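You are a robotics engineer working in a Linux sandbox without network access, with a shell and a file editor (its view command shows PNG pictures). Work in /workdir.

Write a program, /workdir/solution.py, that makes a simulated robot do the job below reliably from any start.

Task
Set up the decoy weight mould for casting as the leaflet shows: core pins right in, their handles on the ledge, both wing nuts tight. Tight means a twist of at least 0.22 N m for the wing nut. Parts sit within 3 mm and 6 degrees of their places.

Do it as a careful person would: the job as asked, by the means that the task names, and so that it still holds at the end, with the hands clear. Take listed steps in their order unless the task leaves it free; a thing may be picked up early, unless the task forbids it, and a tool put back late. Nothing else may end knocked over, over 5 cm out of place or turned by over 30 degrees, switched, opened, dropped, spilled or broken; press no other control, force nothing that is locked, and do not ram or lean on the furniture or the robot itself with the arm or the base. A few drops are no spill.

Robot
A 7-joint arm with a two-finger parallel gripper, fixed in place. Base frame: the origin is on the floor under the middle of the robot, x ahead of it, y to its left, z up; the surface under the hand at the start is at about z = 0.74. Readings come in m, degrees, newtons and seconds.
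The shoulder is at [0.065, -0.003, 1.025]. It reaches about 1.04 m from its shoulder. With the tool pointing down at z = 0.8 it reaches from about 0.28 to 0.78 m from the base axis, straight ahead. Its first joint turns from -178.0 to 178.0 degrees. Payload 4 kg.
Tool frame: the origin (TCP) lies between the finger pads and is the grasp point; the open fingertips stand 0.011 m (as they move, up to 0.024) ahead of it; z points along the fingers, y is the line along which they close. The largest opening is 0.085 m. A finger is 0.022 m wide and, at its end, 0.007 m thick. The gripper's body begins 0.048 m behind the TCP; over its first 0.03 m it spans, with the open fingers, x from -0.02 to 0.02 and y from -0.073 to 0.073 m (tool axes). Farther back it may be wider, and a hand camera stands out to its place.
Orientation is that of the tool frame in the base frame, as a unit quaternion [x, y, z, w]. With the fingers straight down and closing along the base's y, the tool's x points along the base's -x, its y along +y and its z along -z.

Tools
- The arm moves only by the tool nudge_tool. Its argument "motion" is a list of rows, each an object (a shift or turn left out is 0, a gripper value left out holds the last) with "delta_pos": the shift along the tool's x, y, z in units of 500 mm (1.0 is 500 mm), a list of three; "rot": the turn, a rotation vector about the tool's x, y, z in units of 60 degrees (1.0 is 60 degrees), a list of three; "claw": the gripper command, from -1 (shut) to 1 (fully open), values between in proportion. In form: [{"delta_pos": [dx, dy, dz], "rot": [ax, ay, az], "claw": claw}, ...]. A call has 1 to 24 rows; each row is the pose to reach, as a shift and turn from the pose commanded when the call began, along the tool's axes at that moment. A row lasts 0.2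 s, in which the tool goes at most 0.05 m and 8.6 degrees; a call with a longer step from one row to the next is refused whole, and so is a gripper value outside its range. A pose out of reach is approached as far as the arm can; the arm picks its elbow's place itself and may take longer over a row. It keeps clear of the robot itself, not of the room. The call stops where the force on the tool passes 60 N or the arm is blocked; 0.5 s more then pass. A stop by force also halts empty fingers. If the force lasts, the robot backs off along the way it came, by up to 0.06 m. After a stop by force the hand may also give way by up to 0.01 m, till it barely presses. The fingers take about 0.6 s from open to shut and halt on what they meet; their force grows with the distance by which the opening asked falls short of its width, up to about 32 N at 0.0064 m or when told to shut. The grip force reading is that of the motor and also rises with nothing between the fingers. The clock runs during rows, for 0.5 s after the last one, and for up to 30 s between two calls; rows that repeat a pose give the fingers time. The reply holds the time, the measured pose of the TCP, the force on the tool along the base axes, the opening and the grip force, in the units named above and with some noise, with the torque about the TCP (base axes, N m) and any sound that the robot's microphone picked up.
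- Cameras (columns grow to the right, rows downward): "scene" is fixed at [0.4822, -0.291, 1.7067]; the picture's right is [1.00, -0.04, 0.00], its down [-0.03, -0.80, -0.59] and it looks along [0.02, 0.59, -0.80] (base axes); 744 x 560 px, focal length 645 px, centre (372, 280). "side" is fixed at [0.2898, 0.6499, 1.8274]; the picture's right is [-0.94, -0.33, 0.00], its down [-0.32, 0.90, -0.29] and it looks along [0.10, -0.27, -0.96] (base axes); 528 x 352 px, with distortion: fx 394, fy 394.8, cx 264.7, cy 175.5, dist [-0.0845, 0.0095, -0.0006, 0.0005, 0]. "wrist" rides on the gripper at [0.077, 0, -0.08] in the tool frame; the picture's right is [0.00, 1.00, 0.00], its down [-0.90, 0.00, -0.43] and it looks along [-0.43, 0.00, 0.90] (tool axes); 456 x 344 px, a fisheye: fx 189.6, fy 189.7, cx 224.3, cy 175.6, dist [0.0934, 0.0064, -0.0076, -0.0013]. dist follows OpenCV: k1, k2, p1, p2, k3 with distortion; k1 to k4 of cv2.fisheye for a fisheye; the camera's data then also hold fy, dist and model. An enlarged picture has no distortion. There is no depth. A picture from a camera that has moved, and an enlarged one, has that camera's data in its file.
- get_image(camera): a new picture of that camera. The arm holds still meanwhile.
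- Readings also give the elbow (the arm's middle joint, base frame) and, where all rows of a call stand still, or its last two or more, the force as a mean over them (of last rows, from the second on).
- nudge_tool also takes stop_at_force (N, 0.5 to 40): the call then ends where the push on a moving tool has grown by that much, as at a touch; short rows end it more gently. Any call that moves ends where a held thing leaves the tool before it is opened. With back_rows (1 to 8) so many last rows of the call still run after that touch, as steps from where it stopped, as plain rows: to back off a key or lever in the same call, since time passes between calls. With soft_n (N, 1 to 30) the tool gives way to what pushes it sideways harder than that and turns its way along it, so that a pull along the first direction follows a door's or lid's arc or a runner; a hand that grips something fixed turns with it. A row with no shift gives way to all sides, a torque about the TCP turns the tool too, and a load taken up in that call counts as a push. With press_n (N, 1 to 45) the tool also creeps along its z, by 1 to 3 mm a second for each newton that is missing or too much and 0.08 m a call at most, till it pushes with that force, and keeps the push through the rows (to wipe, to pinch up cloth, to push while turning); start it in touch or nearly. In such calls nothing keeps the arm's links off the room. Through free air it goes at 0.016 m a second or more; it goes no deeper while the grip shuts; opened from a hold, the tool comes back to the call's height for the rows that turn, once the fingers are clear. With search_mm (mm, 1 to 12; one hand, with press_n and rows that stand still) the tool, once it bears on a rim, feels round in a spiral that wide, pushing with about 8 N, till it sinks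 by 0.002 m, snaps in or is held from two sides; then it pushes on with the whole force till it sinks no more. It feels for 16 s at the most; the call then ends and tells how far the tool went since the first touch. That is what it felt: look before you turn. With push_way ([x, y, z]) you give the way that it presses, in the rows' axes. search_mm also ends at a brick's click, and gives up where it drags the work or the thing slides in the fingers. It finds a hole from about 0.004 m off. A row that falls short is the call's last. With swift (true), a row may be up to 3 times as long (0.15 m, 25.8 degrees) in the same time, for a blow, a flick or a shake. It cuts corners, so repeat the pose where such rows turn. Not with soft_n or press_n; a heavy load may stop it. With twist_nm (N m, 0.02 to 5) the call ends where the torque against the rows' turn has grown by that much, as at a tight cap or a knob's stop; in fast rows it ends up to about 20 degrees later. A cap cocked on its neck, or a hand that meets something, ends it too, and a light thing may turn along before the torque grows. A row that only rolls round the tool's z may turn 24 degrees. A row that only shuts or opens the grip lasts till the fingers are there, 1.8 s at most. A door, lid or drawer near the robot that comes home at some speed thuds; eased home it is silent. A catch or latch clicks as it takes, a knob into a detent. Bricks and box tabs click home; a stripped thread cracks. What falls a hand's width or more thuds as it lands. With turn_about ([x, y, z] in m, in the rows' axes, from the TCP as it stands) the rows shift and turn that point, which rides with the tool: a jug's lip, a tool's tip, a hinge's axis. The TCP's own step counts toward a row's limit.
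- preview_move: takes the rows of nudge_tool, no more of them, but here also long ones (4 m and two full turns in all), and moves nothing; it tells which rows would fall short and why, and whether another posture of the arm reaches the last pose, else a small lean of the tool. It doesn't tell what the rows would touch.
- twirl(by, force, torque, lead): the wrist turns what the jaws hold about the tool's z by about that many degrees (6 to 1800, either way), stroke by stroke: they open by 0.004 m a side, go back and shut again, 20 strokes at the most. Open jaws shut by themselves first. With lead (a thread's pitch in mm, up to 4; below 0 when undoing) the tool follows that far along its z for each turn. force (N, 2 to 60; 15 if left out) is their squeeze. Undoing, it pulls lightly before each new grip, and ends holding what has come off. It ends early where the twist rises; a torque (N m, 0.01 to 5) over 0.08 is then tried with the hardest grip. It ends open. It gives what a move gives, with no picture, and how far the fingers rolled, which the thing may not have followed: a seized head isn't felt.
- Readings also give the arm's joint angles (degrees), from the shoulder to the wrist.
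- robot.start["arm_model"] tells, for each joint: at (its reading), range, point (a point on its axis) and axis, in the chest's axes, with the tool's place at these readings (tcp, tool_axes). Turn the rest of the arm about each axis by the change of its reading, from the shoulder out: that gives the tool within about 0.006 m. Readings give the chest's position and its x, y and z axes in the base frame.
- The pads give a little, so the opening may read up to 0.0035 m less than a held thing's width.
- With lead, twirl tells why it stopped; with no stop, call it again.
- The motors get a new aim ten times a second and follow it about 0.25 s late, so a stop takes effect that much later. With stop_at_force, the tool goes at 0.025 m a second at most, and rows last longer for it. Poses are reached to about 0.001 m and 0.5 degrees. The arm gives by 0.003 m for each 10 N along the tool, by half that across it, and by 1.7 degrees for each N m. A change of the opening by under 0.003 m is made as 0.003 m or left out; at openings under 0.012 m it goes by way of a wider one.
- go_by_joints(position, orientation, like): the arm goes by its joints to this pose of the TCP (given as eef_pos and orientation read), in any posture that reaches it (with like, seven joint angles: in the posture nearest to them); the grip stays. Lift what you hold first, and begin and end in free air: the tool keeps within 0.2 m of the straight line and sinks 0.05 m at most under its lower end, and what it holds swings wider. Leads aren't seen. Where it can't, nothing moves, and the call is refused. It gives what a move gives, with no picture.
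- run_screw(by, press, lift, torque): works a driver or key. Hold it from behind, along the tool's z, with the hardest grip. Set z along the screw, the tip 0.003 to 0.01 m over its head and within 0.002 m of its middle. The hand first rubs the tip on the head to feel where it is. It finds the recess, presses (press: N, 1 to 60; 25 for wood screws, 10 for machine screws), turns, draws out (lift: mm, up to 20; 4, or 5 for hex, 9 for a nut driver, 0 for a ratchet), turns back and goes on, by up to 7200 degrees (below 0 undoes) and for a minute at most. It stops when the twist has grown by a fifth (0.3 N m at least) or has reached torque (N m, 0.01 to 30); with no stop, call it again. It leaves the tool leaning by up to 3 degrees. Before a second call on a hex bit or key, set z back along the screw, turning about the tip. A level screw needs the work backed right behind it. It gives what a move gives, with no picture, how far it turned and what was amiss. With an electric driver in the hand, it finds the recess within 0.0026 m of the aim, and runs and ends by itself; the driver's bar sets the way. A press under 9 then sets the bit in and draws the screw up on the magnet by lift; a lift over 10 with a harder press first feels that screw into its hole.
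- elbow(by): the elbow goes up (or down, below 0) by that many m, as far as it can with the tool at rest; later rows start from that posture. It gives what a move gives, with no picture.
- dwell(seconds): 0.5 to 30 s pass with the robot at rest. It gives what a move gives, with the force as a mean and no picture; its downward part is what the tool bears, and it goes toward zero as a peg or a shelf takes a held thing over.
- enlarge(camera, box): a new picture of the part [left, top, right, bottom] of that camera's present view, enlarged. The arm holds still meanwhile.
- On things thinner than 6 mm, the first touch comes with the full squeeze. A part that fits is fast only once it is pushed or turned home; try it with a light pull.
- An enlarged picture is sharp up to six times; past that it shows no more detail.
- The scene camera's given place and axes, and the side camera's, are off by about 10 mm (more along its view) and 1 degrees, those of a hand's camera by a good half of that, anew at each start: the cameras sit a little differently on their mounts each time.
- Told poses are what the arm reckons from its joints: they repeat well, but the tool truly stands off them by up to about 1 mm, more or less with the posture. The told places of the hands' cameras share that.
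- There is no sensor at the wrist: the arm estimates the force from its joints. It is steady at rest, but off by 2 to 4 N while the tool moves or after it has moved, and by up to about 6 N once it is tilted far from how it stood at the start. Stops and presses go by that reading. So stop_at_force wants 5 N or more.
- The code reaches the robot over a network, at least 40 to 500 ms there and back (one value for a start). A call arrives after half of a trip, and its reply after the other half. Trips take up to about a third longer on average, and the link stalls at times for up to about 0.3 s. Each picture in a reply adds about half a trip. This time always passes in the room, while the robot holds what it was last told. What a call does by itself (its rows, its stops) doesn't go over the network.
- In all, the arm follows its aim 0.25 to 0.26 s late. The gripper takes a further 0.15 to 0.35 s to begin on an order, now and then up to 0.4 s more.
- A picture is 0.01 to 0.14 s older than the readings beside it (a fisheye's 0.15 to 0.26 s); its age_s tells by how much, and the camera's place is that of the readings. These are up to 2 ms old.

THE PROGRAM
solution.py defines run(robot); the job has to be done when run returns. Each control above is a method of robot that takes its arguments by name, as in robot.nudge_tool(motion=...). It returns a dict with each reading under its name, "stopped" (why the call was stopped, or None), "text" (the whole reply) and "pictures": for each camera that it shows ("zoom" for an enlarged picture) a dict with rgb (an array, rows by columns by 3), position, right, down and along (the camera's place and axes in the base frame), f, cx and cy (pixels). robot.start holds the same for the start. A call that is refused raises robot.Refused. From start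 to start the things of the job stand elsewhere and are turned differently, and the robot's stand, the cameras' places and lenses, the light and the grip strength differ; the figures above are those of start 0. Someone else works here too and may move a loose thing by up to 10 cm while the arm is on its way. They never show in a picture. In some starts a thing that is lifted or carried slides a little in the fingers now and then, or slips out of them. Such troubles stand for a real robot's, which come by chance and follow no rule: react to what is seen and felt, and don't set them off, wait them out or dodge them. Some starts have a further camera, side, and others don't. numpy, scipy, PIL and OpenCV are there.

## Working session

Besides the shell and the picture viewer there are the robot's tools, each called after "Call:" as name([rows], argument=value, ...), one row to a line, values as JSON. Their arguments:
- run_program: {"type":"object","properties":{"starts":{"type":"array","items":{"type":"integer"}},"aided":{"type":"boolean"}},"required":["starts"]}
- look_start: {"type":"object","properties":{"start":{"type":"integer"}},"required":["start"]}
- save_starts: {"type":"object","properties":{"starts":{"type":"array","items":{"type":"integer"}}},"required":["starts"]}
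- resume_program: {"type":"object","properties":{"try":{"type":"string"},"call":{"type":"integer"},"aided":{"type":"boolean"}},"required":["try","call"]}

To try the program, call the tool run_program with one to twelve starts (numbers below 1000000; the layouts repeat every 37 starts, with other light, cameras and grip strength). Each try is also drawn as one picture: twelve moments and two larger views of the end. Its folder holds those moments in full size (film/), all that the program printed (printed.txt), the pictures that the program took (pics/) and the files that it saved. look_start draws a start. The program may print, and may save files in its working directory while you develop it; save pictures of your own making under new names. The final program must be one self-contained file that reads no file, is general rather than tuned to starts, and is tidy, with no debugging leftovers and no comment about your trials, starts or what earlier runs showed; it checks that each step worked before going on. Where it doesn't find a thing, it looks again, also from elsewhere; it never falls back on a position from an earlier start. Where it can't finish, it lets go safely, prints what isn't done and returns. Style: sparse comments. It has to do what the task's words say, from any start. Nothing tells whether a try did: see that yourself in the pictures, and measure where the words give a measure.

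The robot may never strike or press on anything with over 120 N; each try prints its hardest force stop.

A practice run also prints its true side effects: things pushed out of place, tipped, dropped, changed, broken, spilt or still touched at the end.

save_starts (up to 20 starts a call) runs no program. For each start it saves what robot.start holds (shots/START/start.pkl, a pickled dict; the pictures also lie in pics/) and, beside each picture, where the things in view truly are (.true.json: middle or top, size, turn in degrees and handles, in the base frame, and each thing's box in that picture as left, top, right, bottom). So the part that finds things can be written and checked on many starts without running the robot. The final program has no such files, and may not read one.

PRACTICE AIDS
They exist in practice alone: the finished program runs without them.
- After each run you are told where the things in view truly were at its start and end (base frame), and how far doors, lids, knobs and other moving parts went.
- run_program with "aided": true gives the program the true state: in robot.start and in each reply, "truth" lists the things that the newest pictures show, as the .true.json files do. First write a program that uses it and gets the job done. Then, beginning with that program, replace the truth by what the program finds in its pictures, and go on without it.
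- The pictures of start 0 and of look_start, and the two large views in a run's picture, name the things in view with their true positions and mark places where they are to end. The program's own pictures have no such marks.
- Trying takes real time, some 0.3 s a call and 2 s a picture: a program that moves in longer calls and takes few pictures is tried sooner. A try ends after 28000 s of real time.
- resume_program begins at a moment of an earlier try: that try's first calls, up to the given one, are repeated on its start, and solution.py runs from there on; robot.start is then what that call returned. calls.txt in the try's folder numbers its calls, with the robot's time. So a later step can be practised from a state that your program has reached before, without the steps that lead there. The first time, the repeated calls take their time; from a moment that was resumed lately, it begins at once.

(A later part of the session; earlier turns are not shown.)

```bash
cd /workdir && cat src/h_hand.py
```

```text
LEANS = np.array([0, 4, -4, 8, -8, 13, -13, 18, -18, 24, -22, 30, 37, 44, 52]) * DEG

# Ways to slide the mould top: held by its near end, hooked by its far side, or swung inward by shut fingers behind
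# its near end. axis: the top's axis along which it is drawn. touch: where the fingertips meet it, along that axis and
# towards its near end. steps: how it may shift and turn in one row.
Slide = namedtuple('Slide', 'axis touch width cost steps')
CURVES = 0, 0.04, -0.04, 0.08, -0.08
HELD = Slide(0, (-0.075, 0), 0.07, 0, [(0.01 * heading(a), curve) for curve in CURVES for a in (0, 0.6, -0.6)])
HOOKED = Slide(1, (0.026, 0), 0.08, 0.1, [(0.01 * EX, curve) for curve in CURVES])
SWUNG = Slide(1, (0.032, 0.08), 0, 0.5, [(0.0047 * EX, 0.067)])


def centred(hold, thing):
    """A thing's pose in the tool once the fingers have drawn it to their middle and squared it."""
    point = hold(thing.hold.point)
    if thing.round:
        axis = hold.R[:, 2]
        R = turn(swing(axis, unit(axis * [1, 0, 1]))) @ hold.R
    else:
        across = max(hold.R.T[:2], key=lambda axis: abs(axis[1]))
        R = turn(swing(across, np.sign(across[1]) * EY)) @ hold.R
    return Pose(point * [1, 0, 1] - R @ thing.hold.point, R)


class Handler(Cell):
    """Picks things up and sets them down."""

    def grips(self, thing, lean):
        """Tool poses that hold the thing where it lies, leant about the closing line with the camera upward."""
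        point, width, past = thing.hold
        point, upright = thing.pose(point), abs(thing.pose.R[2, 2]) > 0.8
        if thing.round and upright:
            yaws = np.arange(0, 360, 15) * DEG
        else:
            yaws = bearing(thing.pose.R[:, thing.axis if upright else 2]) + np.array([0, np.pi])
        side = -0.0066 * np.clip(lean / (25 * DEG), -1, 1) * upright
        low = max(point[2] - past, self.level(point, thing) + 0.001)
        anchor = np.array([*point[:2], low + (0.011 - abs(side)) * abs(np.sin(lean))])
        axes = [downward(yaw) @ turn(lean * EY) for yaw in yaws]
        return [Pose(anchor - R @ [side, 0, fingertip(width)], R) for R in axes]

    def ranked(self, poses, thing, slack, rise, roll=0.0):
        """The poses that the hand can come down to from that high, opened by slack, as (cost, index)."""
        width = thing.hold.width
        usable = [i for i, pose in enumerate(poses) if abs(attitude(pose)[1]) < 155 * DEG
                  and all(reachable(pose.shifted(z * EZ), REACH - 0.004) for z in (0, rise))
                  and not (isinstance(thing, Top) and strain(pose) > self.most_strain)]
        if not usable:
            return []
        balls, solids = np.vstack([hand_balls(width), hand_balls(width + slack)]), self.solids(thing)
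        gaps = np.min([clearance([poses[i].shifted(z * EZ) for i in usable], balls, solids, self.bench - 0.006)
                       for z in np.linspace(0, rise, 4)], 0)
        lowest = clearance([poses[i] for i in usable], balls[balls[:, 3] > 0.01], [], self.bench)
        return sorted((0.002 / gap + 0.2 * (attitude(poses[i])[1] - roll) ** 2, i)
                      for i, gap in zip(usable, np.minimum(gaps, lowest - 0.004)) if gap > 0.0005)

    def plan(self, thing, goals, rise, roll=0.0, most_lean=np.pi):
        """A grip that suits both the thing as it lies and one of the goals: the grip, its slack and the goal."""
        for lean in LEANS[np.abs(LEANS) <= most_lean]:
            grips = self.grips(thing, lean)
            for slack in (0.018, 0.011, 0.006):
                options = []
                for cost, i in self.ranked(grips, thing, slack, 0.04)[:1 if len(grips) > 2 else 2]:
                    inside = thing.pose.inv() * grips[i]
                    places = self.ranked([goal * inside for goal in goals], thing, 0.005, rise, roll)
                    options += [(cost + more, i, j) for more, j in places[:1]]
                if options:
                    cost, i, j = min(options)
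                    dbg('plan', thing.name, 'lean', lean / DEG, 'slack', slack, 'cost', cost)  #DBG
                    return grips[i], slack, goals[j]
        return None

    def bare_spots(self, thing, avoid=(), ring=(0, 0.67)):
        """A few bare spots of the bench, best first, in that ring round the shoulder and clear of the points."""
        here = thing.middle()
        gaps = clearance([Pose(p) for p in self.spots], np.array([[0, 0, 0.01, 0]]), self.solids(thing))
        costs = [apart(p, here) + apart(p, self.base.pose.p) - 4 * min(gap, 0.09) + abs(apart(p, SHOULDER) - 0.55)
                 for p, gap in zip(self.spots, gaps)]
        spots = []
        for p in self.spots[np.argsort(costs)]:
            if (ring[0] < apart(p, SHOULDER) < ring[1] and all(apart(p, q) > 0.07 for q in spots)
                    and all(apart(p, q) > 0.15 for q in avoid)):
                spots.append(p)
        return spots[:12]

    def resting_places(self, thing, spot, rest):
        pose = thing.stood if thing.rest and not rest else thing.rests[rest].pose
        out = bearing(spot - SHOULDER) - bearing(pose.R[:, 2 if rest else thing.axis])
        yaws = (-70, 70, -35, 35) if rest else range(0, 360, 15) if thing.round or thing.rest else (0, -40, 40, -80, 80)
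        goals = [flat(spot, out + yaw * DEG) * pose for yaw in yaws]
        balls = np.vstack([solid.balls() for solid in thing.solids])
        return [goal for goal, gap in zip(goals, clearance(goals, balls, self.solids(thing))) if gap > 0.015]

    def shift(self, thing, above, avoid=()):
        """Brings the thing to a bare spot, upright if it can, where it is easier to take. False if there is no way."""
        most_lean = 31 * DEG if isinstance(thing, Nut) and thing.rest else np.pi
        for rest, ring in ((0, (0.55, 0.7)), (1, (0.4, 0.57))) if thing.rest else ((0, (0, 0.67)),):
            for spot in self.bare_spots(thing, avoid, ring):
                goals = self.resting_places(thing, spot, rest)
                plan = self.plan(thing, goals, 0.03, 0, most_lean) if goals else None
                if plan is not None:
                    if self.pick(thing, above, *plan[:2]):
                        self.set_down(plan[2])
                        thing.rest = rest
                    return True
        return False

    def set_down(self, goal, deeper=0.002):
        tool = goal * self.inside.inv()
        self.travel(tool.shifted(0.017 * EZ))
        deeper = min(deeper, clearance([tool], hand_balls(self.arm.width), [], self.bench)[0])
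        for force in (6, 12):
            down = self.arm.line(tool.shifted(-deeper * EZ), 0.003, stop_at_force=force)
            self.keep()
            if down or self.arm.pose.p[2] < tool.p[2] + 0.002:
                break
        self.let_go()

    def lower_here(self):
        self.arm.rise(-0.15, 0.004, stop_at_force=6)
        self.let_go()

    def put_back(self):
        """Sets the held thing down on a bare spot, tilted as it hangs, to be looked for again."""
        arm, thing = self.arm, self.held
        thing.pose = arm.pose * self.inside
        balls = np.vstack([solid.balls() for solid in thing.solids])
        for spot in self.bare_spots(thing):
            goals = [flat(spot, yaw * DEG) * Pose([0, 0, 0], thing.pose.R) for yaw in range(0, 360, 15)]
            goals = [goal.shifted(-clearance([goal], balls, [], self.bench) * EZ) for goal in goals]
            goals = [goal for goal, gap in zip(goals, clearance(goals, balls, self.solids())) if gap > 0.015]
            ranks = self.ranked([goal * self.inside.inv() for goal in goals], thing, 0.005, 0.03)
            if ranks:
                self.set_down(goals[ranks[0][1]], 0.05)
                break
        else:
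            self.lower_here()
        self.forget(thing)
        self.lost = getattr(thing, 'kind', type(thing)), thing.middle()

    def seen(self, view, thing):
        """The thing's edges, in the base frame, that the view shows."""
        edges = placed(thing.outline(thing.pose.local(view.cam.p)), thing.pose)
        edges = edges[view.inside(view.px(edges[:, :3]), 3)]
        cover = fingers(view.tool, self.arm.width) + self.solids(thing)
        if self.held not in (None, thing):
            cover += self.held.shape()
        return unhidden(edges, view.cam.p, cover)

    def close_in(self, thing, above, pose, width):
        """Goes to the pose and fixes the thing's place from there and the view above. False if it has been moved."""
        self.travel(pose, width)
        view = self.arm.look(thing.middle(), max(0.035, 1.9 * thing.size))
        shapes = [placed(self.seen(v, thing), thing.pose.inv()) for v in (above, view)]
        turning = 0.03 if thing.rests[thing.rest].period else 0
        start, share = snap(view, lambda eye: shapes[1], thing.pose, [0.001, 0.001, 0, 0, 0, turning], 0.004)
        x, both = fit_edges([above, view], lambda x: [placed(s, thing.pose.nudged(x)) for s in shapes],
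                            [0.001, 0.001, 0.002, 0, 0, turning], (10, 8, 6, 4, 3, 2))
        dbg('standoff', view.n, thing.name, 'snap', np.round((start.p - thing.pose.p) * 1e3, 2), share, 'both', np.round(x * 1e3, 2), both, _truth(self, thing))  #DBG
        if share > 0.2:
            thing.pose = thing.pose.nudged(x)
        return share > 0.2 or thing.glints

    def pick(self, thing, above, grip, slack):
        """Takes the thing, which the view above shows. False if it is no longer there or isn't caught."""
        relative = thing.pose.inv() * grip
        return (self.close_in(thing, above, grip.shifted(0.04 * EZ), max(thing.hold.width + slack, 0.045))
                and self.take(thing, thing.pose * relative, slack, 0.02))

    def take(self, thing, grip, slack, lift):
        """Comes down from above the grip, shuts the fingers and lifts. False if the thing doesn't come along."""
        arm, width = self.arm, thing.hold.width + slack
        arm.set_claw(width)
        arm.line(grip.shifted(max(lift, 0.022) * EZ), rest=2)
        if arm.line(grip, 0.006, rest=1, stop_at_force=8) or isinstance(thing, Stray):
            low, self.inside = arm.pose, centred(arm.pose.inv() * thing.pose, thing)
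            arm.grip(0)
            dbg('gripped', arm.width, 'off', np.round(grip.local(arm.pose.p) * 1e3, 2))  #DBG
            if thing.caught(arm.width):
                self.held, self.squeezed = thing, arm.width
                arm.rise(lift, 0.005, loaded=True, stop_at_force=20)
                self.keep()
                if arm.pose.p[2] > low.p[2] + lift - 0.006:
                    return True
                self.held, self.most_strain = None, self.most_strain - 0.01 * isinstance(thing, Top)
                arm.line(low, 0.006, loaded=True)
            arm.grip(width)
        arm.rise(0.04, loaded=True)
        return False

    def gather(self, kind, patch):
        """Takes what covers the patch, however it lies, and lays it on a bare spot."""
        self.lost = kind, patch.mean(0)
        options = []
        for yaw, rise in itertools.product(np.arange(0, 180, 10) * DEG, np.arange(0, 0.03, 0.004)):
            stray = Stray(kind, patch + rise * EZ, yaw)
            for lean, slack in itertools.product(LEANS[::2], (0.02, 0.012, 0.007)):
                cost = stray.hold.width + rise + 0.02 * abs(lean) - 0.4 * slack + 0.003 * self.dice.random()
                if stray.hold.width + slack < OPEN:
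                    options.append((cost, stray, lean, slack))
        for _, stray, lean, slack in sorted(options, key=lambda option: option[0]):
            grips = self.grips(stray, lean)
            for _, i in self.ranked(grips, stray, slack, 0.05):
                dbg('gather', kind.name, 'width', stray.hold.width, 'z', stray.pose.p[2] - self.bench, 'lean', lean / DEG, 'slack', slack)  #DBG
                self.travel(grips[i].shifted(0.05 * EZ), stray.hold.width + slack)
                if self.take(stray, grips[i], slack, 0.05):
                    self.put_back()
                return
        raise Trouble(f'a {kind.name} lies where the fingers have no room')

    def examine(self, kind, point, lenience=0.0):
        """Looks at the point from close above. Gives the view, and a thing that rests squarely there or a patch."""
        half, reach = max(0.075, 2.2 * kind.size), max(0.03, 1.5 * kind.size)
        for old in self.loose(kind):
            if apart(old.middle(), point) < 0.012:
                self.forget(old)
        view = self.view(point, max(0.18, 1.6 * half), half)
        if view is None:
            return None, None, None
        for thing in self.scan(view, point, half):
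            if isinstance(thing, kind) and apart(thing.middle(), point) < reach:
                if thing.score > CERTAIN + 0.05 - lenience and thing.share > kind.sure - lenience:
                    return view, thing, None
                self.forget(thing)
        return view, None, self.patch(kind, view, point, reach)

    def search(self, kind, near):
        """Looks from the point outward till all things of the kind are known. Gives the patch of one that lies awry."""
        near = np.array([*near[:2], self.bench])
        around = sorted(self.stations(), key=lambda point: apart(point, near))
        for point in [near, None] + around:
            on_mould = point is None
            point = self.base.pose.p if on_mould else point
            view = self.overview() if on_mould else self.view(point, 0.25 if point is near else 0.3, 0.15)
            if view is None:
                continue
            leads = [t.middle() for t in self.scan(view, point, 0.15) if isinstance(t, kind) and t.score <= CERTAIN]
            before = self.before if on_mould else None
            patch = None if self.enough(kind) else self.patch(kind, view, point, 0.25, before)
            if patch is not None and on_mould and kind.colour == 'steel':
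                return patch
            for lead in leads + ([] if patch is None else [patch.mean(0)]):
                patch = None if self.enough(kind) else self.examine(kind, lead, 0.03)[2]
                if patch is not None:
                    return patch
            if self.enough(kind):
                break
        return None

    def retrieve(self):
        """Finds the thing that was lost, and brings it onto the bench if it lies anywhere else."""
        for attempt in range(4):
            kind, near = self.lost
            patch = self.search(kind, near)
            if patch is None:
                break
            self.gather(kind, patch)
        if not self.loose(kind):
            raise Trouble(f'a {kind.name} was not found')
        self.lost = None

    def find(self, kind, near):
        """A loose thing of the kind, freshly seen from close above, and that view."""
        for attempt in range(6):
            if self.loose(kind):
                guess = min(self.loose(kind),
                            key=lambda t: apart(t.middle(), near) + 0.7 * bool(t.rest) - 5 * min(t.score, CERTAIN))
                view, thing, patch = self.examine(kind, guess.middle(), 0.03 * attempt)
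                if thing is not None:
                    return thing, view
                if patch is not None:
                    self.gather(kind, patch)
                elif guess.score < CERTAIN and self.loose(kind):
                    continue
                near = guess.middle()
            self.lost = self.lost or (kind, near)
            near = self.lost[1]
            self.retrieve()
        raise Trouble(f'a {kind.name} could not be made out')

    def in_hand(self):
        """Looks how the held thing sits, and takes over a slide. False if it can't be made out."""
        arm, thing = self.arm, self.held
        thing.pose = arm.pose * self.inside
        view = arm.look(thing.middle(), max(0.028, 1.9 * thing.size))
        pivot = Pose(self.inside(thing.hold.point))
        edges = placed(self.seen(view, thing), (view.tool * pivot).inv())
        sigma, fits = [0.002, 0.0005, 0.002, 0.01, 0.06, 0.01], []
        for slid in (0, 0.002, -0.002, 0.004, -0.004, 0.007, -0.008):
            start = pivot.shifted(slid * EZ)
            x, share = fit_edges([view], lambda x: [placed(edges, view.tool * start.nudged(x))], sigma,
                                 (6, 4, 3, 2) if slid else (12, 10, 8, 6, 4, 3, 2))
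            fits.append((share - 0.08 * bool(slid), x + slid * np.eye(6)[2]))
        share, x = max(fits, key=lambda fit: fit[0])
        dbg('in hand', view.n, thing.name, np.round(x[:3] * 1e3, 2), np.round(x[3:] / DEG, 1), share, _truth(self, thing))  #DBG
        dbg_mark(view, placed(edges, view.tool * pivot.nudged(x)))  #DBG
        if np.linalg.norm(x[:3]) > 0.0016 or abs(x[4]) * max(thing.size, 0.015) > 0.001:
            self.inside = pivot.nudged(x * [1, 0, 1, 0, 1, 0]) * pivot.inv() * self.inside
        thing.pose = arm.pose * self.inside
        return share > thing.sure - 0.06 - 0.025 * self.setbacks

    def let_go(self):
        arm, thing = self.arm, self.held
        thing.pose, self.held = arm.pose * self.inside, None
        arm.grip(max(arm.width, thing.hold.width) + 0.005)
        arm.rise(0.04, loaded=True)

    def slides(self, top, style):
        """Paths along which the top can be slid in that style: lists of its and the tool's pose."""
        axis, out = top.pose.R[:, style.axis], top.pose.p - SHOULDER
        start = flat(top.pose.p, bearing(axis * (axis @ out)))
        near, hook = np.copysign(1, -start.R[:, 1] @ out), style is not HELD

        def tool(pose, lean):
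            point = pose([style.touch[0], near * style.touch[1], 0.006])
            yaw = bearing(point - SHOULDER if style is SWUNG else pose.R[:, 0])
            R = downward(yaw) @ turn(lean * EY)
            point += hook * (TOP_THICK - 0.006) * np.tan(lean) * heading(yaw)
            return Pose(point - R @ [-0.011, 0, fingertip(style.width if hook else Top.hold.width)], R)

        def least(pose, leans):
            beyond = pose.R @ [0.012, 0, 0.05]
            return next((a for a in leans if reachable(tool(pose, a).shifted(beyond), REACH - 0.004)), None)

        first = least(start, np.arange(8, 60, 2) * DEG)
        for shift, angle in style.steps:
            pose, lean, path = start, first, []
            while lean is not None and len(path) < (13 if style is SWUNG else 23):
                path.append((pose * start.inv() * top.pose, tool(pose, lean)))
                pose = pose * flat(-shift, near * angle)
                lean = least(pose, [max(lean - 2 * DEG * hook, 8 * DEG), lean])
            yield path

    def draw_nearer(self, top, above):
        """Slides the top to where it can be lifted. Gives the thing that is in the way, if any, and that way."""
        def excess(grip):
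            return max(np.linalg.norm(wrist_of(grip) - SHOULDER) - 0.71, strain(grip) - self.most_strain + 0.015, 0)

        def awkward(pose):
            leans = np.arange(0, 25, 6) * DEG
            return min(lean + 30 * excess(grip) for lean in leans for grip in self.grips(Top(pose), lean))

        arm, options = self.arm, []
        for style in (HELD, HOOKED, SWUNG):
            for path in filter(None, self.slides(top, style)):
                poses, tools = zip(*path)
                gaps = {thing: np.minimum(clearance(poses, top.solids[0].balls(), thing.shape()),
                                          clearance(tools, hand_balls(style.width), thing.shape()))
                        for thing in self.things if thing is not top}
                for n in range(3, len(path) + 1, 2):
                    blocker = min(gaps, key=lambda thing: gaps[thing][1:n].min())
                    gap = gaps[blocker][1:n].min()
                    blocked = gap < min(0.01, max(gaps[blocker][0], 0.003))
                    if blocked and (blocker.done or isinstance(blocker, Block)):
                        break
                    cost = awkward(poses[n - 1]) + 0.015 * n + blocked + style.cost + 0.002 / max(gap, 0.01)
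                    options.append((cost, poses[:n], tools[:n], style, blocker if blocked else None))
        if not options:
            raise Trouble('the mould top is out of reach')
        cost, poses, tools, style, blocker = min(options, key=lambda option: option[0])
        dbg('draw', cost, len(poses), style.touch, blocker and blocker.name)  #DBG
        if blocker is not None:
            return blocker, [pose.p for pose in poses]
        far = 0 if style is HELD else -np.sign(top.pose.local(SHOULDER)[1])
        behind = tools[0].shifted(0.012 * far * top.pose.R[:, 1])
        if self.close_in(top, above, behind.shifted(0.05 * EZ), style.width):
            fix = top.pose * poses[0].inv()
            if arm.line(fix * behind, 0.006, stop_at_force=8):
                arm.grip(0 if style is HELD else style.width)
                arm.rows([fix * tool for tool in tools], stop_at_force=25)
                top.pose = arm.pose * tools[-1].inv() * poses[-1]
                arm.grip(style.width)
                arm.line(arm.pose.shifted(0.006 * far * top.pose.R[:, 1]), loaded=True)
            arm.rise(0.05, 0.02, loaded=True)
        return None, []
```

```bash
cd /workdir && cat src/a_head.py src/c_things.py src/e_arm.py
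```

```text
"""Sets up the decoy weight mould: guide pins, core pins, top, collars, wing nuts, pouring cups."""
import itertools
from collections import namedtuple
from contextlib import suppress

import cv2
import numpy as np
from scipy.optimize import least_squares
from scipy.spatial.transform import Rotation

EX, EY, EZ = np.eye(3)
PAIR = np.array([-1.0, 1.0])
DEG = np.pi / 180

# Robot, in m. Hand measures are in the tool frame.
SHOULDER, BODY = np.array([0.06, 0.0, 1.025]), (-0.08, 0.0)
UPPER_ARM, FOREARM, HAND = 0.4208, 0.3143, 0.3095
REACH, STRAIN = 0.730, 0.742
OPEN = 0.085
CAM_AT = np.array([0.077, 0.0, -0.08])
CAM_AXES = Rotation.from_matrix([[0, -0.9027, -0.4304], [1, 0, 0], [0, -0.4304, 0.9027]]).as_matrix()
BENCH = 0.74

# Mould, from the middle of the lower half's face: x along it, y away from the ledge.
FACE = 0.026
PIN_HOLES = np.array([[-0.070, 0.014, 0], [0.070, -0.014, 0]])
STUDS = np.array([[-0.092, 0, 0], [0.092, 0, 0]])
STUD_TOP = 0.038
CAVITIES = np.outer([-0.048, -0.016, 0.016, 0.048], EX)
TOP_THICK = 0.022
PITCH = 0.00125

# The twist of a tight nut, 0.22 N m, plus the noise of a reading.
FIRM = 0.22 + 0.1

# Scores of a match by colours and edges, out of 2.
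DOUBTFUL, CERTAIN, LENIENCE = 1.15, 1.35, 0.12


class Trouble(Exception):
    pass


def wrap(angle, period=2 * np.pi):
    return (angle + period / 2) % period - period / 2


def unit(v):
    return v / max(np.linalg.norm(v), 1e-12)


def turn(vector):
    return Rotation.from_rotvec(vector).as_matrix()


def rotvec(R):
    return Rotation.from_matrix(R).as_rotvec()


def heading(angle):
    return np.array([np.cos(angle), np.sin(angle), 0.0])


def bearing(v):
    return np.arctan2(v[1], v[0])


def apart(a, b):
    return np.hypot(a[0] - b[0], a[1] - b[1])


def lattice(xs, ys, zs):
    return np.array(list(itertools.product(xs, ys, zs)), float)


def swing(a, b):
    """The smallest rotation vector that takes direction a to direction b."""
    axis = np.cross(a, b)
    return unit(axis) * np.arctan2(np.linalg.norm(axis), np.dot(a, b))


class Pose:
    def __init__(self, p, R=None):
        self.p = np.array(p, float)
        self.R = np.eye(3) if R is None else R

    def __call__(self, points):
        return np.asarray(points) @ self.R.T + self.p

    def __mul__(self, other):
        return Pose(self(other.p), self.R @ other.R)

    def inv(self):
        return Pose(-self.p @ self.R, self.R.T)

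    def local(self, points):
        return (np.asarray(points) - self.p) @ self.R

    def shifted(self, by):
        return Pose(self.p + by, self.R)

    def nudged(self, x):
        return Pose(self.p + x[:3], turn(x[3:6]) @ self.R)


def between(a, b, share):
    return a.nudged(np.r_[b.p - a.p, rotvec(b.R @ a.R.T)] * share)


def angle_between(a, b):
    return np.linalg.norm(rotvec(b.R @ a.R.T))


def flat(p, yaw=0.0):
    return Pose(p, turn(yaw * EZ))


def downward(yaw, lean=(0, 0, 0)):
    """Tool axes with the fingers down and the camera's side towards yaw, then leant."""
    return turn(np.array(lean, float)) @ turn(yaw * EZ) @ np.diag([1.0, -1.0, -1.0])
class Solid:
    """A box, or with taper a cone's stump about z, whose radius grows by that much for each m of height."""

    def __init__(self, pose, half, taper=None):
        self.pose, self.half, self.taper = pose, np.array(half), taper

    def at(self, pose):
        return Solid(pose * self.pose, self.half, self.taper)

    def distance(self, points):
        q = self.pose.local(points)
        d = np.abs(q) - self.half
        if self.taper is not None:
            radius = self.half[0] + self.taper * q[..., 2].clip(*self.half[2] * PAIR)
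            d[..., 0], d[..., 1] = np.hypot(q[..., 0], q[..., 1]) - radius, -1
        return np.linalg.norm(np.maximum(d, 0), axis=-1) + np.minimum(d.max(-1), 0)

    def balls(self):
        """Spheres (x, y, z, radius) that fill it."""
        r = max(self.half.min(), 0.0025)
        steps = [np.linspace(r - h, h - r, int(2 * (h - r) / r + 1.9)) if h > r else [0] for h in self.half]
        centres = self.pose(lattice(*steps))
        return np.c_[centres, np.full(len(centres), 1.15 * r)]

    def corners(self, margin):
        x, y, z = self.half + margin
        if self.taper is None:
            return self.pose(lattice(x * PAIR, y * PAIR, z * PAIR))
        return self.pose(circles(*[(x + self.taper * h, h) for h in z * PAIR], n=12)[:, :3])

    def flanks(self, eye, n=8):
        """The two straight edges that a round solid shows to the eye."""
        e = self.pose.local(eye)
        cosine = (self.half[0] + self.taper * e[2]) / max(np.hypot(*e[:2]), 1e-6)
        if abs(cosine) > 0.9:
            return np.zeros((0, 6))
        ends = [[(self.half[0] + self.taper * z) * heading(bearing(e) + a) + z * EZ for z in self.half[2] * PAIR]
                for a in np.arccos(cosine) * PAIR]
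        return placed(np.vstack([segment(a, b, n) for a, b in ends]), self.pose)


def box(x, y, z0, z1, at=(0, 0)):
    return Solid(Pose([*at, (z0 + z1) / 2]), [x, y, (z1 - z0) / 2])


def cone(r0, r1, z0, z1, at=(0, 0)):
    return Solid(Pose([*at, (z0 + z1) / 2]), [(r0 + r1) / 2, (r0 + r1) / 2, (z1 - z0) / 2], (r1 - r0) / (z1 - z0))


def circles(*sizes, n=24):
    return np.vstack([arc(z * EZ, r, n) for r, z in sizes])


def polyline(corners, step):
    return np.vstack([segment(a, b, int(np.linalg.norm(np.subtract(b, a)) / step) + 1)
                      for a, b in zip(corners, corners[1:])])


def frame(x, y, z, step):
    return polyline([[x, y, z], [-x, y, z], [-x, -y, z], [x, -y, z], [x, y, z]], step)


def unhidden(edges, eye, solids):
    """The edges that no solid hides from the eye."""
    way = eye - edges[:, :3]
    way /= np.linalg.norm(way, axis=1, keepdims=True)
    rays = edges[:, None, :3] + way[:, None] * np.geomspace(0.001, 0.07, 22)[:, None]
    free = np.ones(len(edges), bool)
    for solid in solids:
        free[free] = solid.distance(rays[free]).min(1) > -0.0002
    return edges[free]


def lying(height, tilt=90, axis=EY):
    return Pose(height * EZ, turn(tilt * DEG * axis))


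# A way that a thing can lie: its pose over the bench, the turn in degrees after which it looks alike, and the
# marks that it shows, as (colour, points).
Rest = namedtuple('Rest', 'pose period marks')
# Where the fingers take a thing, its width there, and how far the fingertips pass that point.
Hold = namedtuple('Hold', 'point width past')


class Thing:
    """A thing on the bench. Its origin lies under its middle as it stands upright.

    places: where its kind goes on the mould, turned by any multiple of spin. entry: how far above its place it
    first meets the mould. sure: the share of its outline that must lie on edges for it to count as seen.
    size: its rough radius. area: what it covers from above. roll: the hand's best roll when fitting it.
    play: how far from its place it may be seen. stood: its pose over the bench when let go to stand it up.
    aside: how far from its place, along the mould's y, it comes down so as to clear its neighbours.
    """
    name, colour, count, solids, rests, rims = '', 'steel', 0, [], [], np.zeros((0, 6))
    round, axis, size, height, roll, most_lean, play = True, 0, 0.0, 0.0, 0.0, np.pi, 0.003
    stood, aside = lying(0, 0), 0.0

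    def __init__(self, pose, rest=0, score=0.0):
        self.pose, self.rest, self.score = pose, rest, score
        self.share, self.done = 0.0, False

    def shape(self):
        return [solid.at(self.pose) for solid in self.solids]

    def middle(self):
        return self.pose(self.height / 2 * EZ)

    def outline(self, eye):
        flanks = [solid.flanks(eye) for solid in self.solids if solid.taper is not None]
        return unhidden(np.vstack([self.rims] + flanks), eye, self.solids)

    def caught(self, width):
        return -0.0045 < width - self.hold.width < 0.002

    @property
    def glints(self):
        """Whether streaks of light drown its edges."""
        return isinstance(self, Pin) and self.rest > 0


class Pin(Thing):
    name, count = 'guide pin', 2
    size, height, area, sure = 0.005, 0.032, 0.0003, 0.32
    places, spin, entry = PIN_HOLES - 0.016 * EZ, 15, 0.016
    hold = Hold(0.025 * EZ, 0.0098, 0.006)
    solids = [cone(0.0049, 0.0049, 0.0012, 0.0308)]
    rims = circles((0.0037, 0.032), (0.0049, 0.0308), (0.0049, 0.0012), (0.0037, 0))
    rests = [
        Rest(lying(0, 0), 0, [('grey', circles((0.0022, 0.032), n=6)), ('-grey', circles((0.008, 0.032), n=12))]),
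        Rest(lying(0.0049), 180, [('grey', segment([-0.0049, 0, 0.003], [-0.0049, 0, 0.029], 10)),
                                  ('-grey', lattice([0], [0], [-0.009, -0.007, -0.005, 0.037, 0.039, 0.041])),
                                  ('-grey', lattice([0], 0.009 * PAIR, np.linspace(0.0032, 0.0288, 5)))])]


class Core(Thing):
    name, count, colour, round, axis = 'core pin', 4, 'red', False, 1
    size, height, area, sure, play = 0.02, 0.016, 0.00055, 0.45, 0.002
    places, spin, entry, aside = CAVITIES + [0, -0.0447, -0.008], 360, 0.008, -0.003
    hold = Hold(0.008 * EZ, 0.016, 0.005)
    solids = [box(0.008, 0.018, 0.002, 0.014), box(0.006, 0.016, 0, 0.016),
              cone(0.0025, 0.0025, 0.018, 0.073).at(lying(0.008, -90, EX))]
    rims = np.vstack([frame(0.006, 0.016, 0.016, 0.003)] + [frame(0.008, 0.018, z, 0.003) for z in (0.014, 0.002)])
    rests = [Rest(lying(0, 0), 360, [('red', frame(0.005, 0.015, 0.015, 0.005)),
                                     ('-red', frame(0.013, 0.023, 0.01, 0.008)),
                                     ('steel', segment([0, 0.024, 0.009], [0, 0.068, 0.009]))])]


class Top(Thing):
    name, count, round, most_lean = 'mould top', 1, False, 25 * DEG
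    size, height, area, sure = 0.06, TOP_THICK, 0.01, 0.45
    places, spin, entry, aside = np.zeros((1, 3)), 180, STUD_TOP, 0.0007
    hold = Hold(0.017 * EZ, 0.052, 0.006)
    solids = [box(0.105, 0.026, 0, TOP_THICK)]
    rims = np.vstack([frame(0.1046, 0.0257, TOP_THICK, 0.006)]
                     + [arc(hole + TOP_THICK * EZ, r, 20) for holes, r in
                        ((PIN_HOLES, 0.0053), (STUDS, 0.0047), (CAVITIES, 0.0062)) for hole in holes])
    rests = [Rest(lying(0, 0), 180, [('grey', frame(0.101, 0.022, TOP_THICK, 0.015)),
                                     ('-grey', frame(0.11, 0.031, TOP_THICK, 0.015))])]


class Collar(Thing):
    name, count, colour = 'brass collar', 2, 'brass'
    size, height, area, sure = 0.011, 0.008, 0.00035, 0.32
    places, spin, entry = STUDS + TOP_THICK * EZ, 15, STUD_TOP - TOP_THICK
    hold = Hold(0.004 * EZ, 0.022, 0.003)
    solids = [cone(0.011, 0.011, 0.0004, 0.0076)]
    rims = circles((0.0052, 0.008), (0.0108, 0.0078), (0.011, 0.0004), n=32)
    rests = [Rest(lying(0, 0), 0, [('brass', circles((0.0082, 0.008), n=12)),
                                   ('-brass', circles((0.016, 0.005), n=12))])]


class Nut(Thing):
    name, count, round, roll, most_lean = 'wing nut', 2, False, 80 * DEG, 9 * DEG
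    size, height, area, sure = 0.018, 0.02, 0.00035, 0.36
    places, spin, entry = STUDS + 0.03 * EZ, 15, STUD_TOP - 0.03
    hub, tips = Hold(0.006 * EZ, 0.016, 0.0045), Hold(0.014 * EZ, 0.039, 0.005)
    stood = lying(0.009, 16, EX)
    solids = [cone(0.0085, 0.007, 0, 0.012), box(0.0155, 0.002, 0.006, 0.0115)] + [
        box(0.003, 0.001, 0.013, 0.019, (x, 0)) for x in 0.0165 * PAIR]
    wing = [(0.008, 0.0037), (0.0155, 0.0065), (0.0196, 0.014), (0.0183, 0.0193), (0.014, 0.02), (0.0075, 0.0123)]
    rims = circles((0.007, 0.012), (0.00425, 0.012), (0.0085, 0))
    flank = [('steel', lattice(0.002 * PAIR, [0.007], [0.003, 0.0065, 0.01])),
             ('steel', np.vstack([lattice(x * PAIR, [0.002], [z])
                                  for x, z in ((0.011, 0.009), (0.015, 0.012), (0.016, 0.017))])),
             ('-steel', lattice([-0.005, 0, 0.005], [0.002], [0.019])),
             ('-steel', lattice(0.026 * PAIR, [0.002], [0.006, 0.011, 0.016])),
             ('-steel', lattice([-0.018, -0.013, 0.013, 0.018], [0], [-0.001]))]
    rests = [
        Rest(lying(0, 0), 180, [
            ('steel', circles((0.0056, 0.012), n=10)),
            ('-steel', circles((0.0015, 0.012), n=3)),
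            ('-steel', np.vstack([arc(0.012 * EZ, 0.012, 4, a, a + 2) for a in (0.57, 3.71)])),
            ('steel', lattice([-0.017, -0.015, 0.015, 0.017], [0], [0.0197]))]),
        Rest(lying(0.0084, 97, EX), 360, flank), Rest(lying(0.0123, 122, EX), 360, flank)]

    @property
    def hold(self):
        return self.tips if self.rest else self.hub

    def caught(self, width):
        # Squeezed by its wing tips, it tends to roll till the fingers meet its hub.
        return self.hub.width - 0.0045 < width < self.hold.width + 0.002

    def outline(self, eye):
        wings = [polyline([[s * r, y, z] for r, z in self.wing[first:]], 0.002) for s in PAIR
                 for y, first in ((np.sign(eye[1]) * 0.0019, 0), (-np.sign(eye[1]) * 0.0017, 2))]
        return np.vstack([Thing.outline(self, eye), unhidden(np.vstack(wings), eye, self.solids[:1])])


class Cup(Thing):
    name, count, colour = 'pouring cup', 4, 'copper'
    size, height, area, sure = 0.013, 0.03, 0.0006, 0.38
    places, spin, entry = CAVITIES + 0.0135 * EZ, 15, 0.0085
    hold = Hold(0.024 * EZ, 0.0255, 0.007)
    solids = [cone(0.0058, 0.0058, 0, 0.008), cone(0.011, 0.0131, 0.008, 0.03)]
    rims = circles((0.0131, 0.03), (0.0111, 0.03), (0.011, 0.008), (0.0058, 0), n=32)
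    flank = [('copper', lattice([0], [-0.008, 0, 0.008], [0.011, 0.019, 0.027])),
             ('copper', segment([0, -0.005, 0.002], [0, 0.005, 0.002], 3)),
             ('-copper', lattice([0], 0.012 * PAIR, [0, 0.002])),
             ('-copper', lattice([0], 0.017 * PAIR, [0.0133, 0.02, 0.0267]))]
    rests = [
        Rest(lying(0, 0), 0, [('copper', circles((0.005, 0.03), (0.0105, 0.03), n=12)),
                              ('-copper', circles((0.017, 0.027), n=16))]),
        Rest(lying(0.0103, 84.5), 360, flank), Rest(lying(0.008, 75.5), 360, flank)]


class Block(Thing):
    name, count, round = 'pin block', 1, False
    size, height, sure = 0.06, 0.013, 0.3
    solids = [box(0.1, 0.0425, 0, 0.013)]
    rims = frame(0.1, 0.0425, 0.013, 0.006)
    rests = [Rest(lying(0, 0), 180, [('pale', frame(0.096, 0.038, 0.013, 0.015)),
                                     ('-pale', frame(0.105, 0.047, 0.013, 0.015))])]


class Stray(Thing):
    """A thing that lies awry, known only by the patch that it covers; the fingers close across yaw."""
    round = False

    def __init__(self, kind, patch, yaw):
        middle = flat(patch.mean(0), yaw)
        x, y, _ = middle.local(patch).T
        low, high = np.percentile(y[np.abs(x) < 0.012], (1, 99))
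        super().__init__(middle * Pose([0, (low + high) / 2, -0.008]))
        length = 0.075 if kind is Core else np.abs(x).max()
        self.kind, self.name, self.hold = kind, kind.name, Hold(0.008 * EZ, high - low, 0.007)
        self.solids = [box(length, max(np.abs(y).max(), 0.01), -0.3 * length, 0.02)]

    def caught(self, width):
        return width > 0.003


class Base(Thing):
    """The mould's lower half; its origin is the middle of its face."""
    solids = [box(0.13, 0.0565, -FACE, -0.018, (0, -0.0155)), box(0.105, 0.026, -0.018, 0),
              box(0.066, 0.0195, -0.018, -0.008, (0, -0.0465))]
    solids += [cone(0.004, 0.004, 0, STUD_TOP, stud[:2]) for stud in STUDS]
    rims = np.vstack([arc(hole, 0.0051, 24) for hole in PIN_HOLES] + [arc(s + STUD_TOP * EZ, 0.003, 16) for s in STUDS]
                     + [arc([x, y, -0.0165], 0.00435, 12) for x in 0.119 * PAIR for y in (-0.061, 0.033)]
                     + [arc(c, r, 8, -1.1, 1.1, 0.017) for c in CAVITIES for r in 0.011 * PAIR])

    def outline(self, eye):
        edges = [self.rims]
        for s in PAIR:
            if s * eye[0] < 0.09:
                edges += [segment([s * 0.1046, -0.023, 0], [s * 0.1046, 0.023, 0], 10),
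                          segment([s * 0.13, -0.068, -0.0194], [s * 0.13, 0.037, -0.0194], 10)]
            if s * eye[1] < 0.015:
                edges += [segment([-0.1, s * 0.0257, 0], [0.1, s * 0.0257, 0], 30)]
        return np.vstack(edges)


class Leaflet(Thing):
    """Its origin is the middle of its foot."""
    half, slant = 0.21, 0.297 * np.array([0, np.sin(30 * DEG), np.cos(30 * DEG)])
    solids = [Solid(Pose(slant / 2, turn(-30 * DEG * EX)) * Pose([0, 0.03, 0]), [0.215, 0.034, 0.152]),
              box(0.215, 0.11, -0.005, 0.005, (0, 0.11))]


KINDS = Top, Block, Core, Cup, Collar, Nut, Pin
def fingertip(width):
    """How far the fingertips stand ahead of the TCP at this opening."""
    return np.sqrt(0.05715 ** 2 - (width / 2 - 0.0052) ** 2) - 0.0331


def wrist_of(pose):
    return pose.p - HAND * pose.R[:, 2]


def attitude(pose):
    """The tool's lean, and its roll from having the camera face away from the robot."""
    lean = swing(-EZ, pose.R[:, 2])
    return lean, wrap(bearing(turn(-lean) @ pose.R[:, 0]) - bearing(wrist_of(pose) - SHOULDER))


def wrist_bend(pose):
    """With the elbow up, how the tool points: along the forearm, to its side, and down from it."""
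    out = wrist_of(pose) - SHOULDER
    d = np.linalg.norm(out)
    droop = np.arccos(np.clip((d * d + FOREARM ** 2 - UPPER_ARM ** 2) / (2 * d * FOREARM), -1, 1))
    hinge = unit(np.cross(EZ, out))
    forearm = turn(droop * hinge) @ out / d
    return np.array([forearm, hinge, np.cross(hinge, forearm)]) @ pose.R[:, 2]


def is_level(pose):
    """Whether the hand lies nearly level, with the wrist bent upward."""
    return pose.R[2, 2] > -0.6 and wrist_bend(pose)[2] < -0.3


def reachable(pose, reach=REACH):
    """Whether the arm gets there with the elbow up and the hand clear of the body."""
    out = wrist_of(pose) - SHOULDER
    d = np.linalg.norm(out)
    if not 0.255 < d < reach or np.hypot(*out[:2]) < 0.17 or apart(pose.p, BODY) < 0.27:
        return False
    along, aside, down = wrist_bend(pose)
    if along < np.cos(110 * DEG) or heading(bearing(out)) @ pose.R[:, 2] < -0.45:
        return False
    if is_level(pose):
        return abs(aside) < -0.4 * down
    # A bent arm swings its elbow far out for a lean to the side.
    return down > 0.12 and (d > 0.64 or down > 2.2 * abs(aside) - 0.6)


def strain(pose):
    """The mean arm of the loads on the shoulder while the hand bears the mould top."""
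    return 0.545 * apart(wrist_of(pose), SHOULDER) + 0.455 * apart(pose.p, SHOULDER)


class Arm:
    """Motion and pictures. Poses are in the frame in which the hand camera's place is told."""

    def __init__(self, robot):
        self.robot = robot
        self.lens = robot.start['pictures']['wrist']
        self.fix = np.zeros(6)
        self.bias, self.offsets = np.zeros(3), []
        self.read(robot.start)
        self.claw = 1.0 if self.width > 0.08 else -1.0
        self.note(View(self.lens))
        self.aim = self.pose

    def read(self, reply):
        self.reply = reply
        self.pose = Pose(np.array(reply['eef_pos']) - self.bias, Rotation.from_quat(reply['orientation']).as_matrix())
        self.width = reply['gripper_width']
        self.force = np.array(reply.get('mean force', reply['wrist_force']))
        self.twist = reply['ft_torque'][2]
        self.stopped = reply['stopped']
        _STATE['t'] = reply['t']  #DBG
        return reply

    def note(self, view):
        self.offsets.append(np.array(self.reply['eef_pos']) - view.tool.p)
        self.bias = np.median(self.offsets, 0)
        self.pose = view.tool

    def call(self, name, **arguments):
        _tick()  #DBG
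        self.last = getattr(self.robot, name)(**arguments); return self.last  #DBG
        return getattr(self.robot, name)(**arguments)

    def rows(self, poses, loaded=False, **options):
        """Runs through the poses; False if it was stopped. loaded: a touch may hold the arm off its last aim."""
        origin = self.aim if loaded else self.pose
        for first in range(0, len(poses), 24):
            steps = [origin.inv() * pose for pose in poses[first:first + 24]]
            motion = [{'delta_pos': (s.p / 0.5).tolist(), 'rot': (rotvec(s.R) / (60 * DEG)).tolist(),
                       'claw': self.claw} for s in steps]
            self.read(self.call('nudge_tool', motion=motion, **options))
            self.aim = origin = poses[first + len(steps) - 1]
            dbg('rows', len(steps), options or '', 'to', origin.p, 'err', np.round((self.pose.p - origin.p) * 1e3, 1), np.round(rotvec(self.pose.R @ origin.R.T) / DEG, 1), 'F', self.force, 'T', np.array(self.reply['ft_torque']), 'w', self.width, 'q', np.round(self.reply['joint angles']).astype(int)[[2, 3, 5, 6]], (self.stopped or '').split(';')[0], [l for l in self.reply['text'].split('\n') if not l.startswith(('t:', 'eef', 'orient', 'wrist_f', 'ft_', 'grip', 'joint', 'elbow', 'chest', 'mean', 'stop'))] or '')  #DBG
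            if self.stopped or 'press_n' in options:
                on_line = "row's line" in (self.stopped or '') and apart(origin.p, self.pose.p) < 0.005
                self.aim = Pose([*origin.p[:2], self.pose.p[2]], self.pose.R) if on_line else self.pose
            if self.stopped:
                return False
        return True

    def line(self, goal, step=0.04, rest=0, **options):
        start = self.pose
        n = int(max(np.linalg.norm(goal.p - start.p) / step, angle_between(start, goal) / (8 * DEG))) + 1
        return self.rows([between(start, goal, (i + 1) / n) for i in range(n)] + [goal] * rest, **options)

    def set_claw(self, width):
        self.claw = float(np.clip(2 * width / OPEN - 1, -1, 1))

    def grip(self, width):
        self.set_claw(width)
        self.rows([self.aim] * 3, loaded=True)

    def rise(self, by, step=0.01, **options):
        return self.line(self.pose.shifted(by * EZ), step, **options)

    def is_at(self, pose):
        return np.linalg.norm(self.pose.p - pose.p) < 0.006 and angle_between(self.pose, pose) < 3 * DEG

    def plain_posture(self):
        """Draws back into free air and takes the elbow-up posture, with the camera facing away from the robot."""
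        if self.pose.p[2] < BENCH + 0.2:
            self.line(within_reach(self.pose.shifted(0.08 * EZ)), 0.03)
            self.line(within_reach(Pose([*self.pose.p[:2], BENCH + 0.25], self.pose.R)))
        for r, height, most in ((0.42, 0.3, 80), (0.5, 0.35, 45), (0.35, 0.4, 0)):
            out = np.clip(bearing(self.pose.p - SHOULDER), -most * DEG, most * DEG)
            goal = SHOULDER * [1, 1, 0] + r * heading(out) + (BENCH + height) * EZ
            try:
                self.read(self.call('go_by_joints', position=goal.tolist(), like=[out / DEG, 15, 0, 85, 0, 80, 0],
                                    orientation=Rotation.from_matrix(downward(out)).as_quat().tolist()))
                break
            except self.robot.Refused:
                self.line(Pose(goal, self.pose.R))
        self.aim = self.pose
        dbg('plain posture', np.array(self.reply['joint angles']))  #DBG

    def raise_elbow(self):
        self.read(self.call('elbow', by=0.3))
        dbg('elbow', np.array(self.reply['joint angles']))  #DBG

    def mend_posture(self):
        """Brings back an elbow that has swung aside, or a wrist that has flipped over."""
        if is_level(self.pose):
            return
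        if abs(self.reply['joint angles'][2]) > 25 and self.pose.R[2, 2] < -0.8:
            self.raise_elbow()
        if abs(self.reply['joint angles'][2]) > 60 or self.reply['joint angles'][5] < 0:
            self.plain_posture()

    def picture(self, camera, box):
        box = [int(round(float(b))) for b in box]
        return self.call('enlarge', camera=camera, box=box)['pictures']['zoom']

    def look(self, point, half):
        """An enlarged hand-camera view of about half (m) to each side of the point."""
        q = (self.pose * Pose(CAM_AT, CAM_AXES) * Pose(self.fix[:3], turn(self.fix[3:]))).local(point)
        angle = np.arctan2(np.hypot(*q[:2]), q[2])
        radius = angle * (1 + sum(k * angle ** (2 * i + 2) for i, k in enumerate(self.lens['dist'])))
        centre = np.array([self.lens['cx'], self.lens['cy']]) + self.lens['f'] * radius * unit(q[:2])
        size = np.array(self.lens['rgb'].shape[1::-1])
        side = np.clip(self.lens['f'] * np.arctan2(half, np.linalg.norm(q)), 34, 150)
        centre = np.clip(centre, side, size - side)
        view = View(self.picture('wrist', np.r_[centre - side, centre + side]), self.fix)
        self.note(view)
        dbg_view(view, point=np.array(point), half=half, width=self.width)  #DBG
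        return view
```

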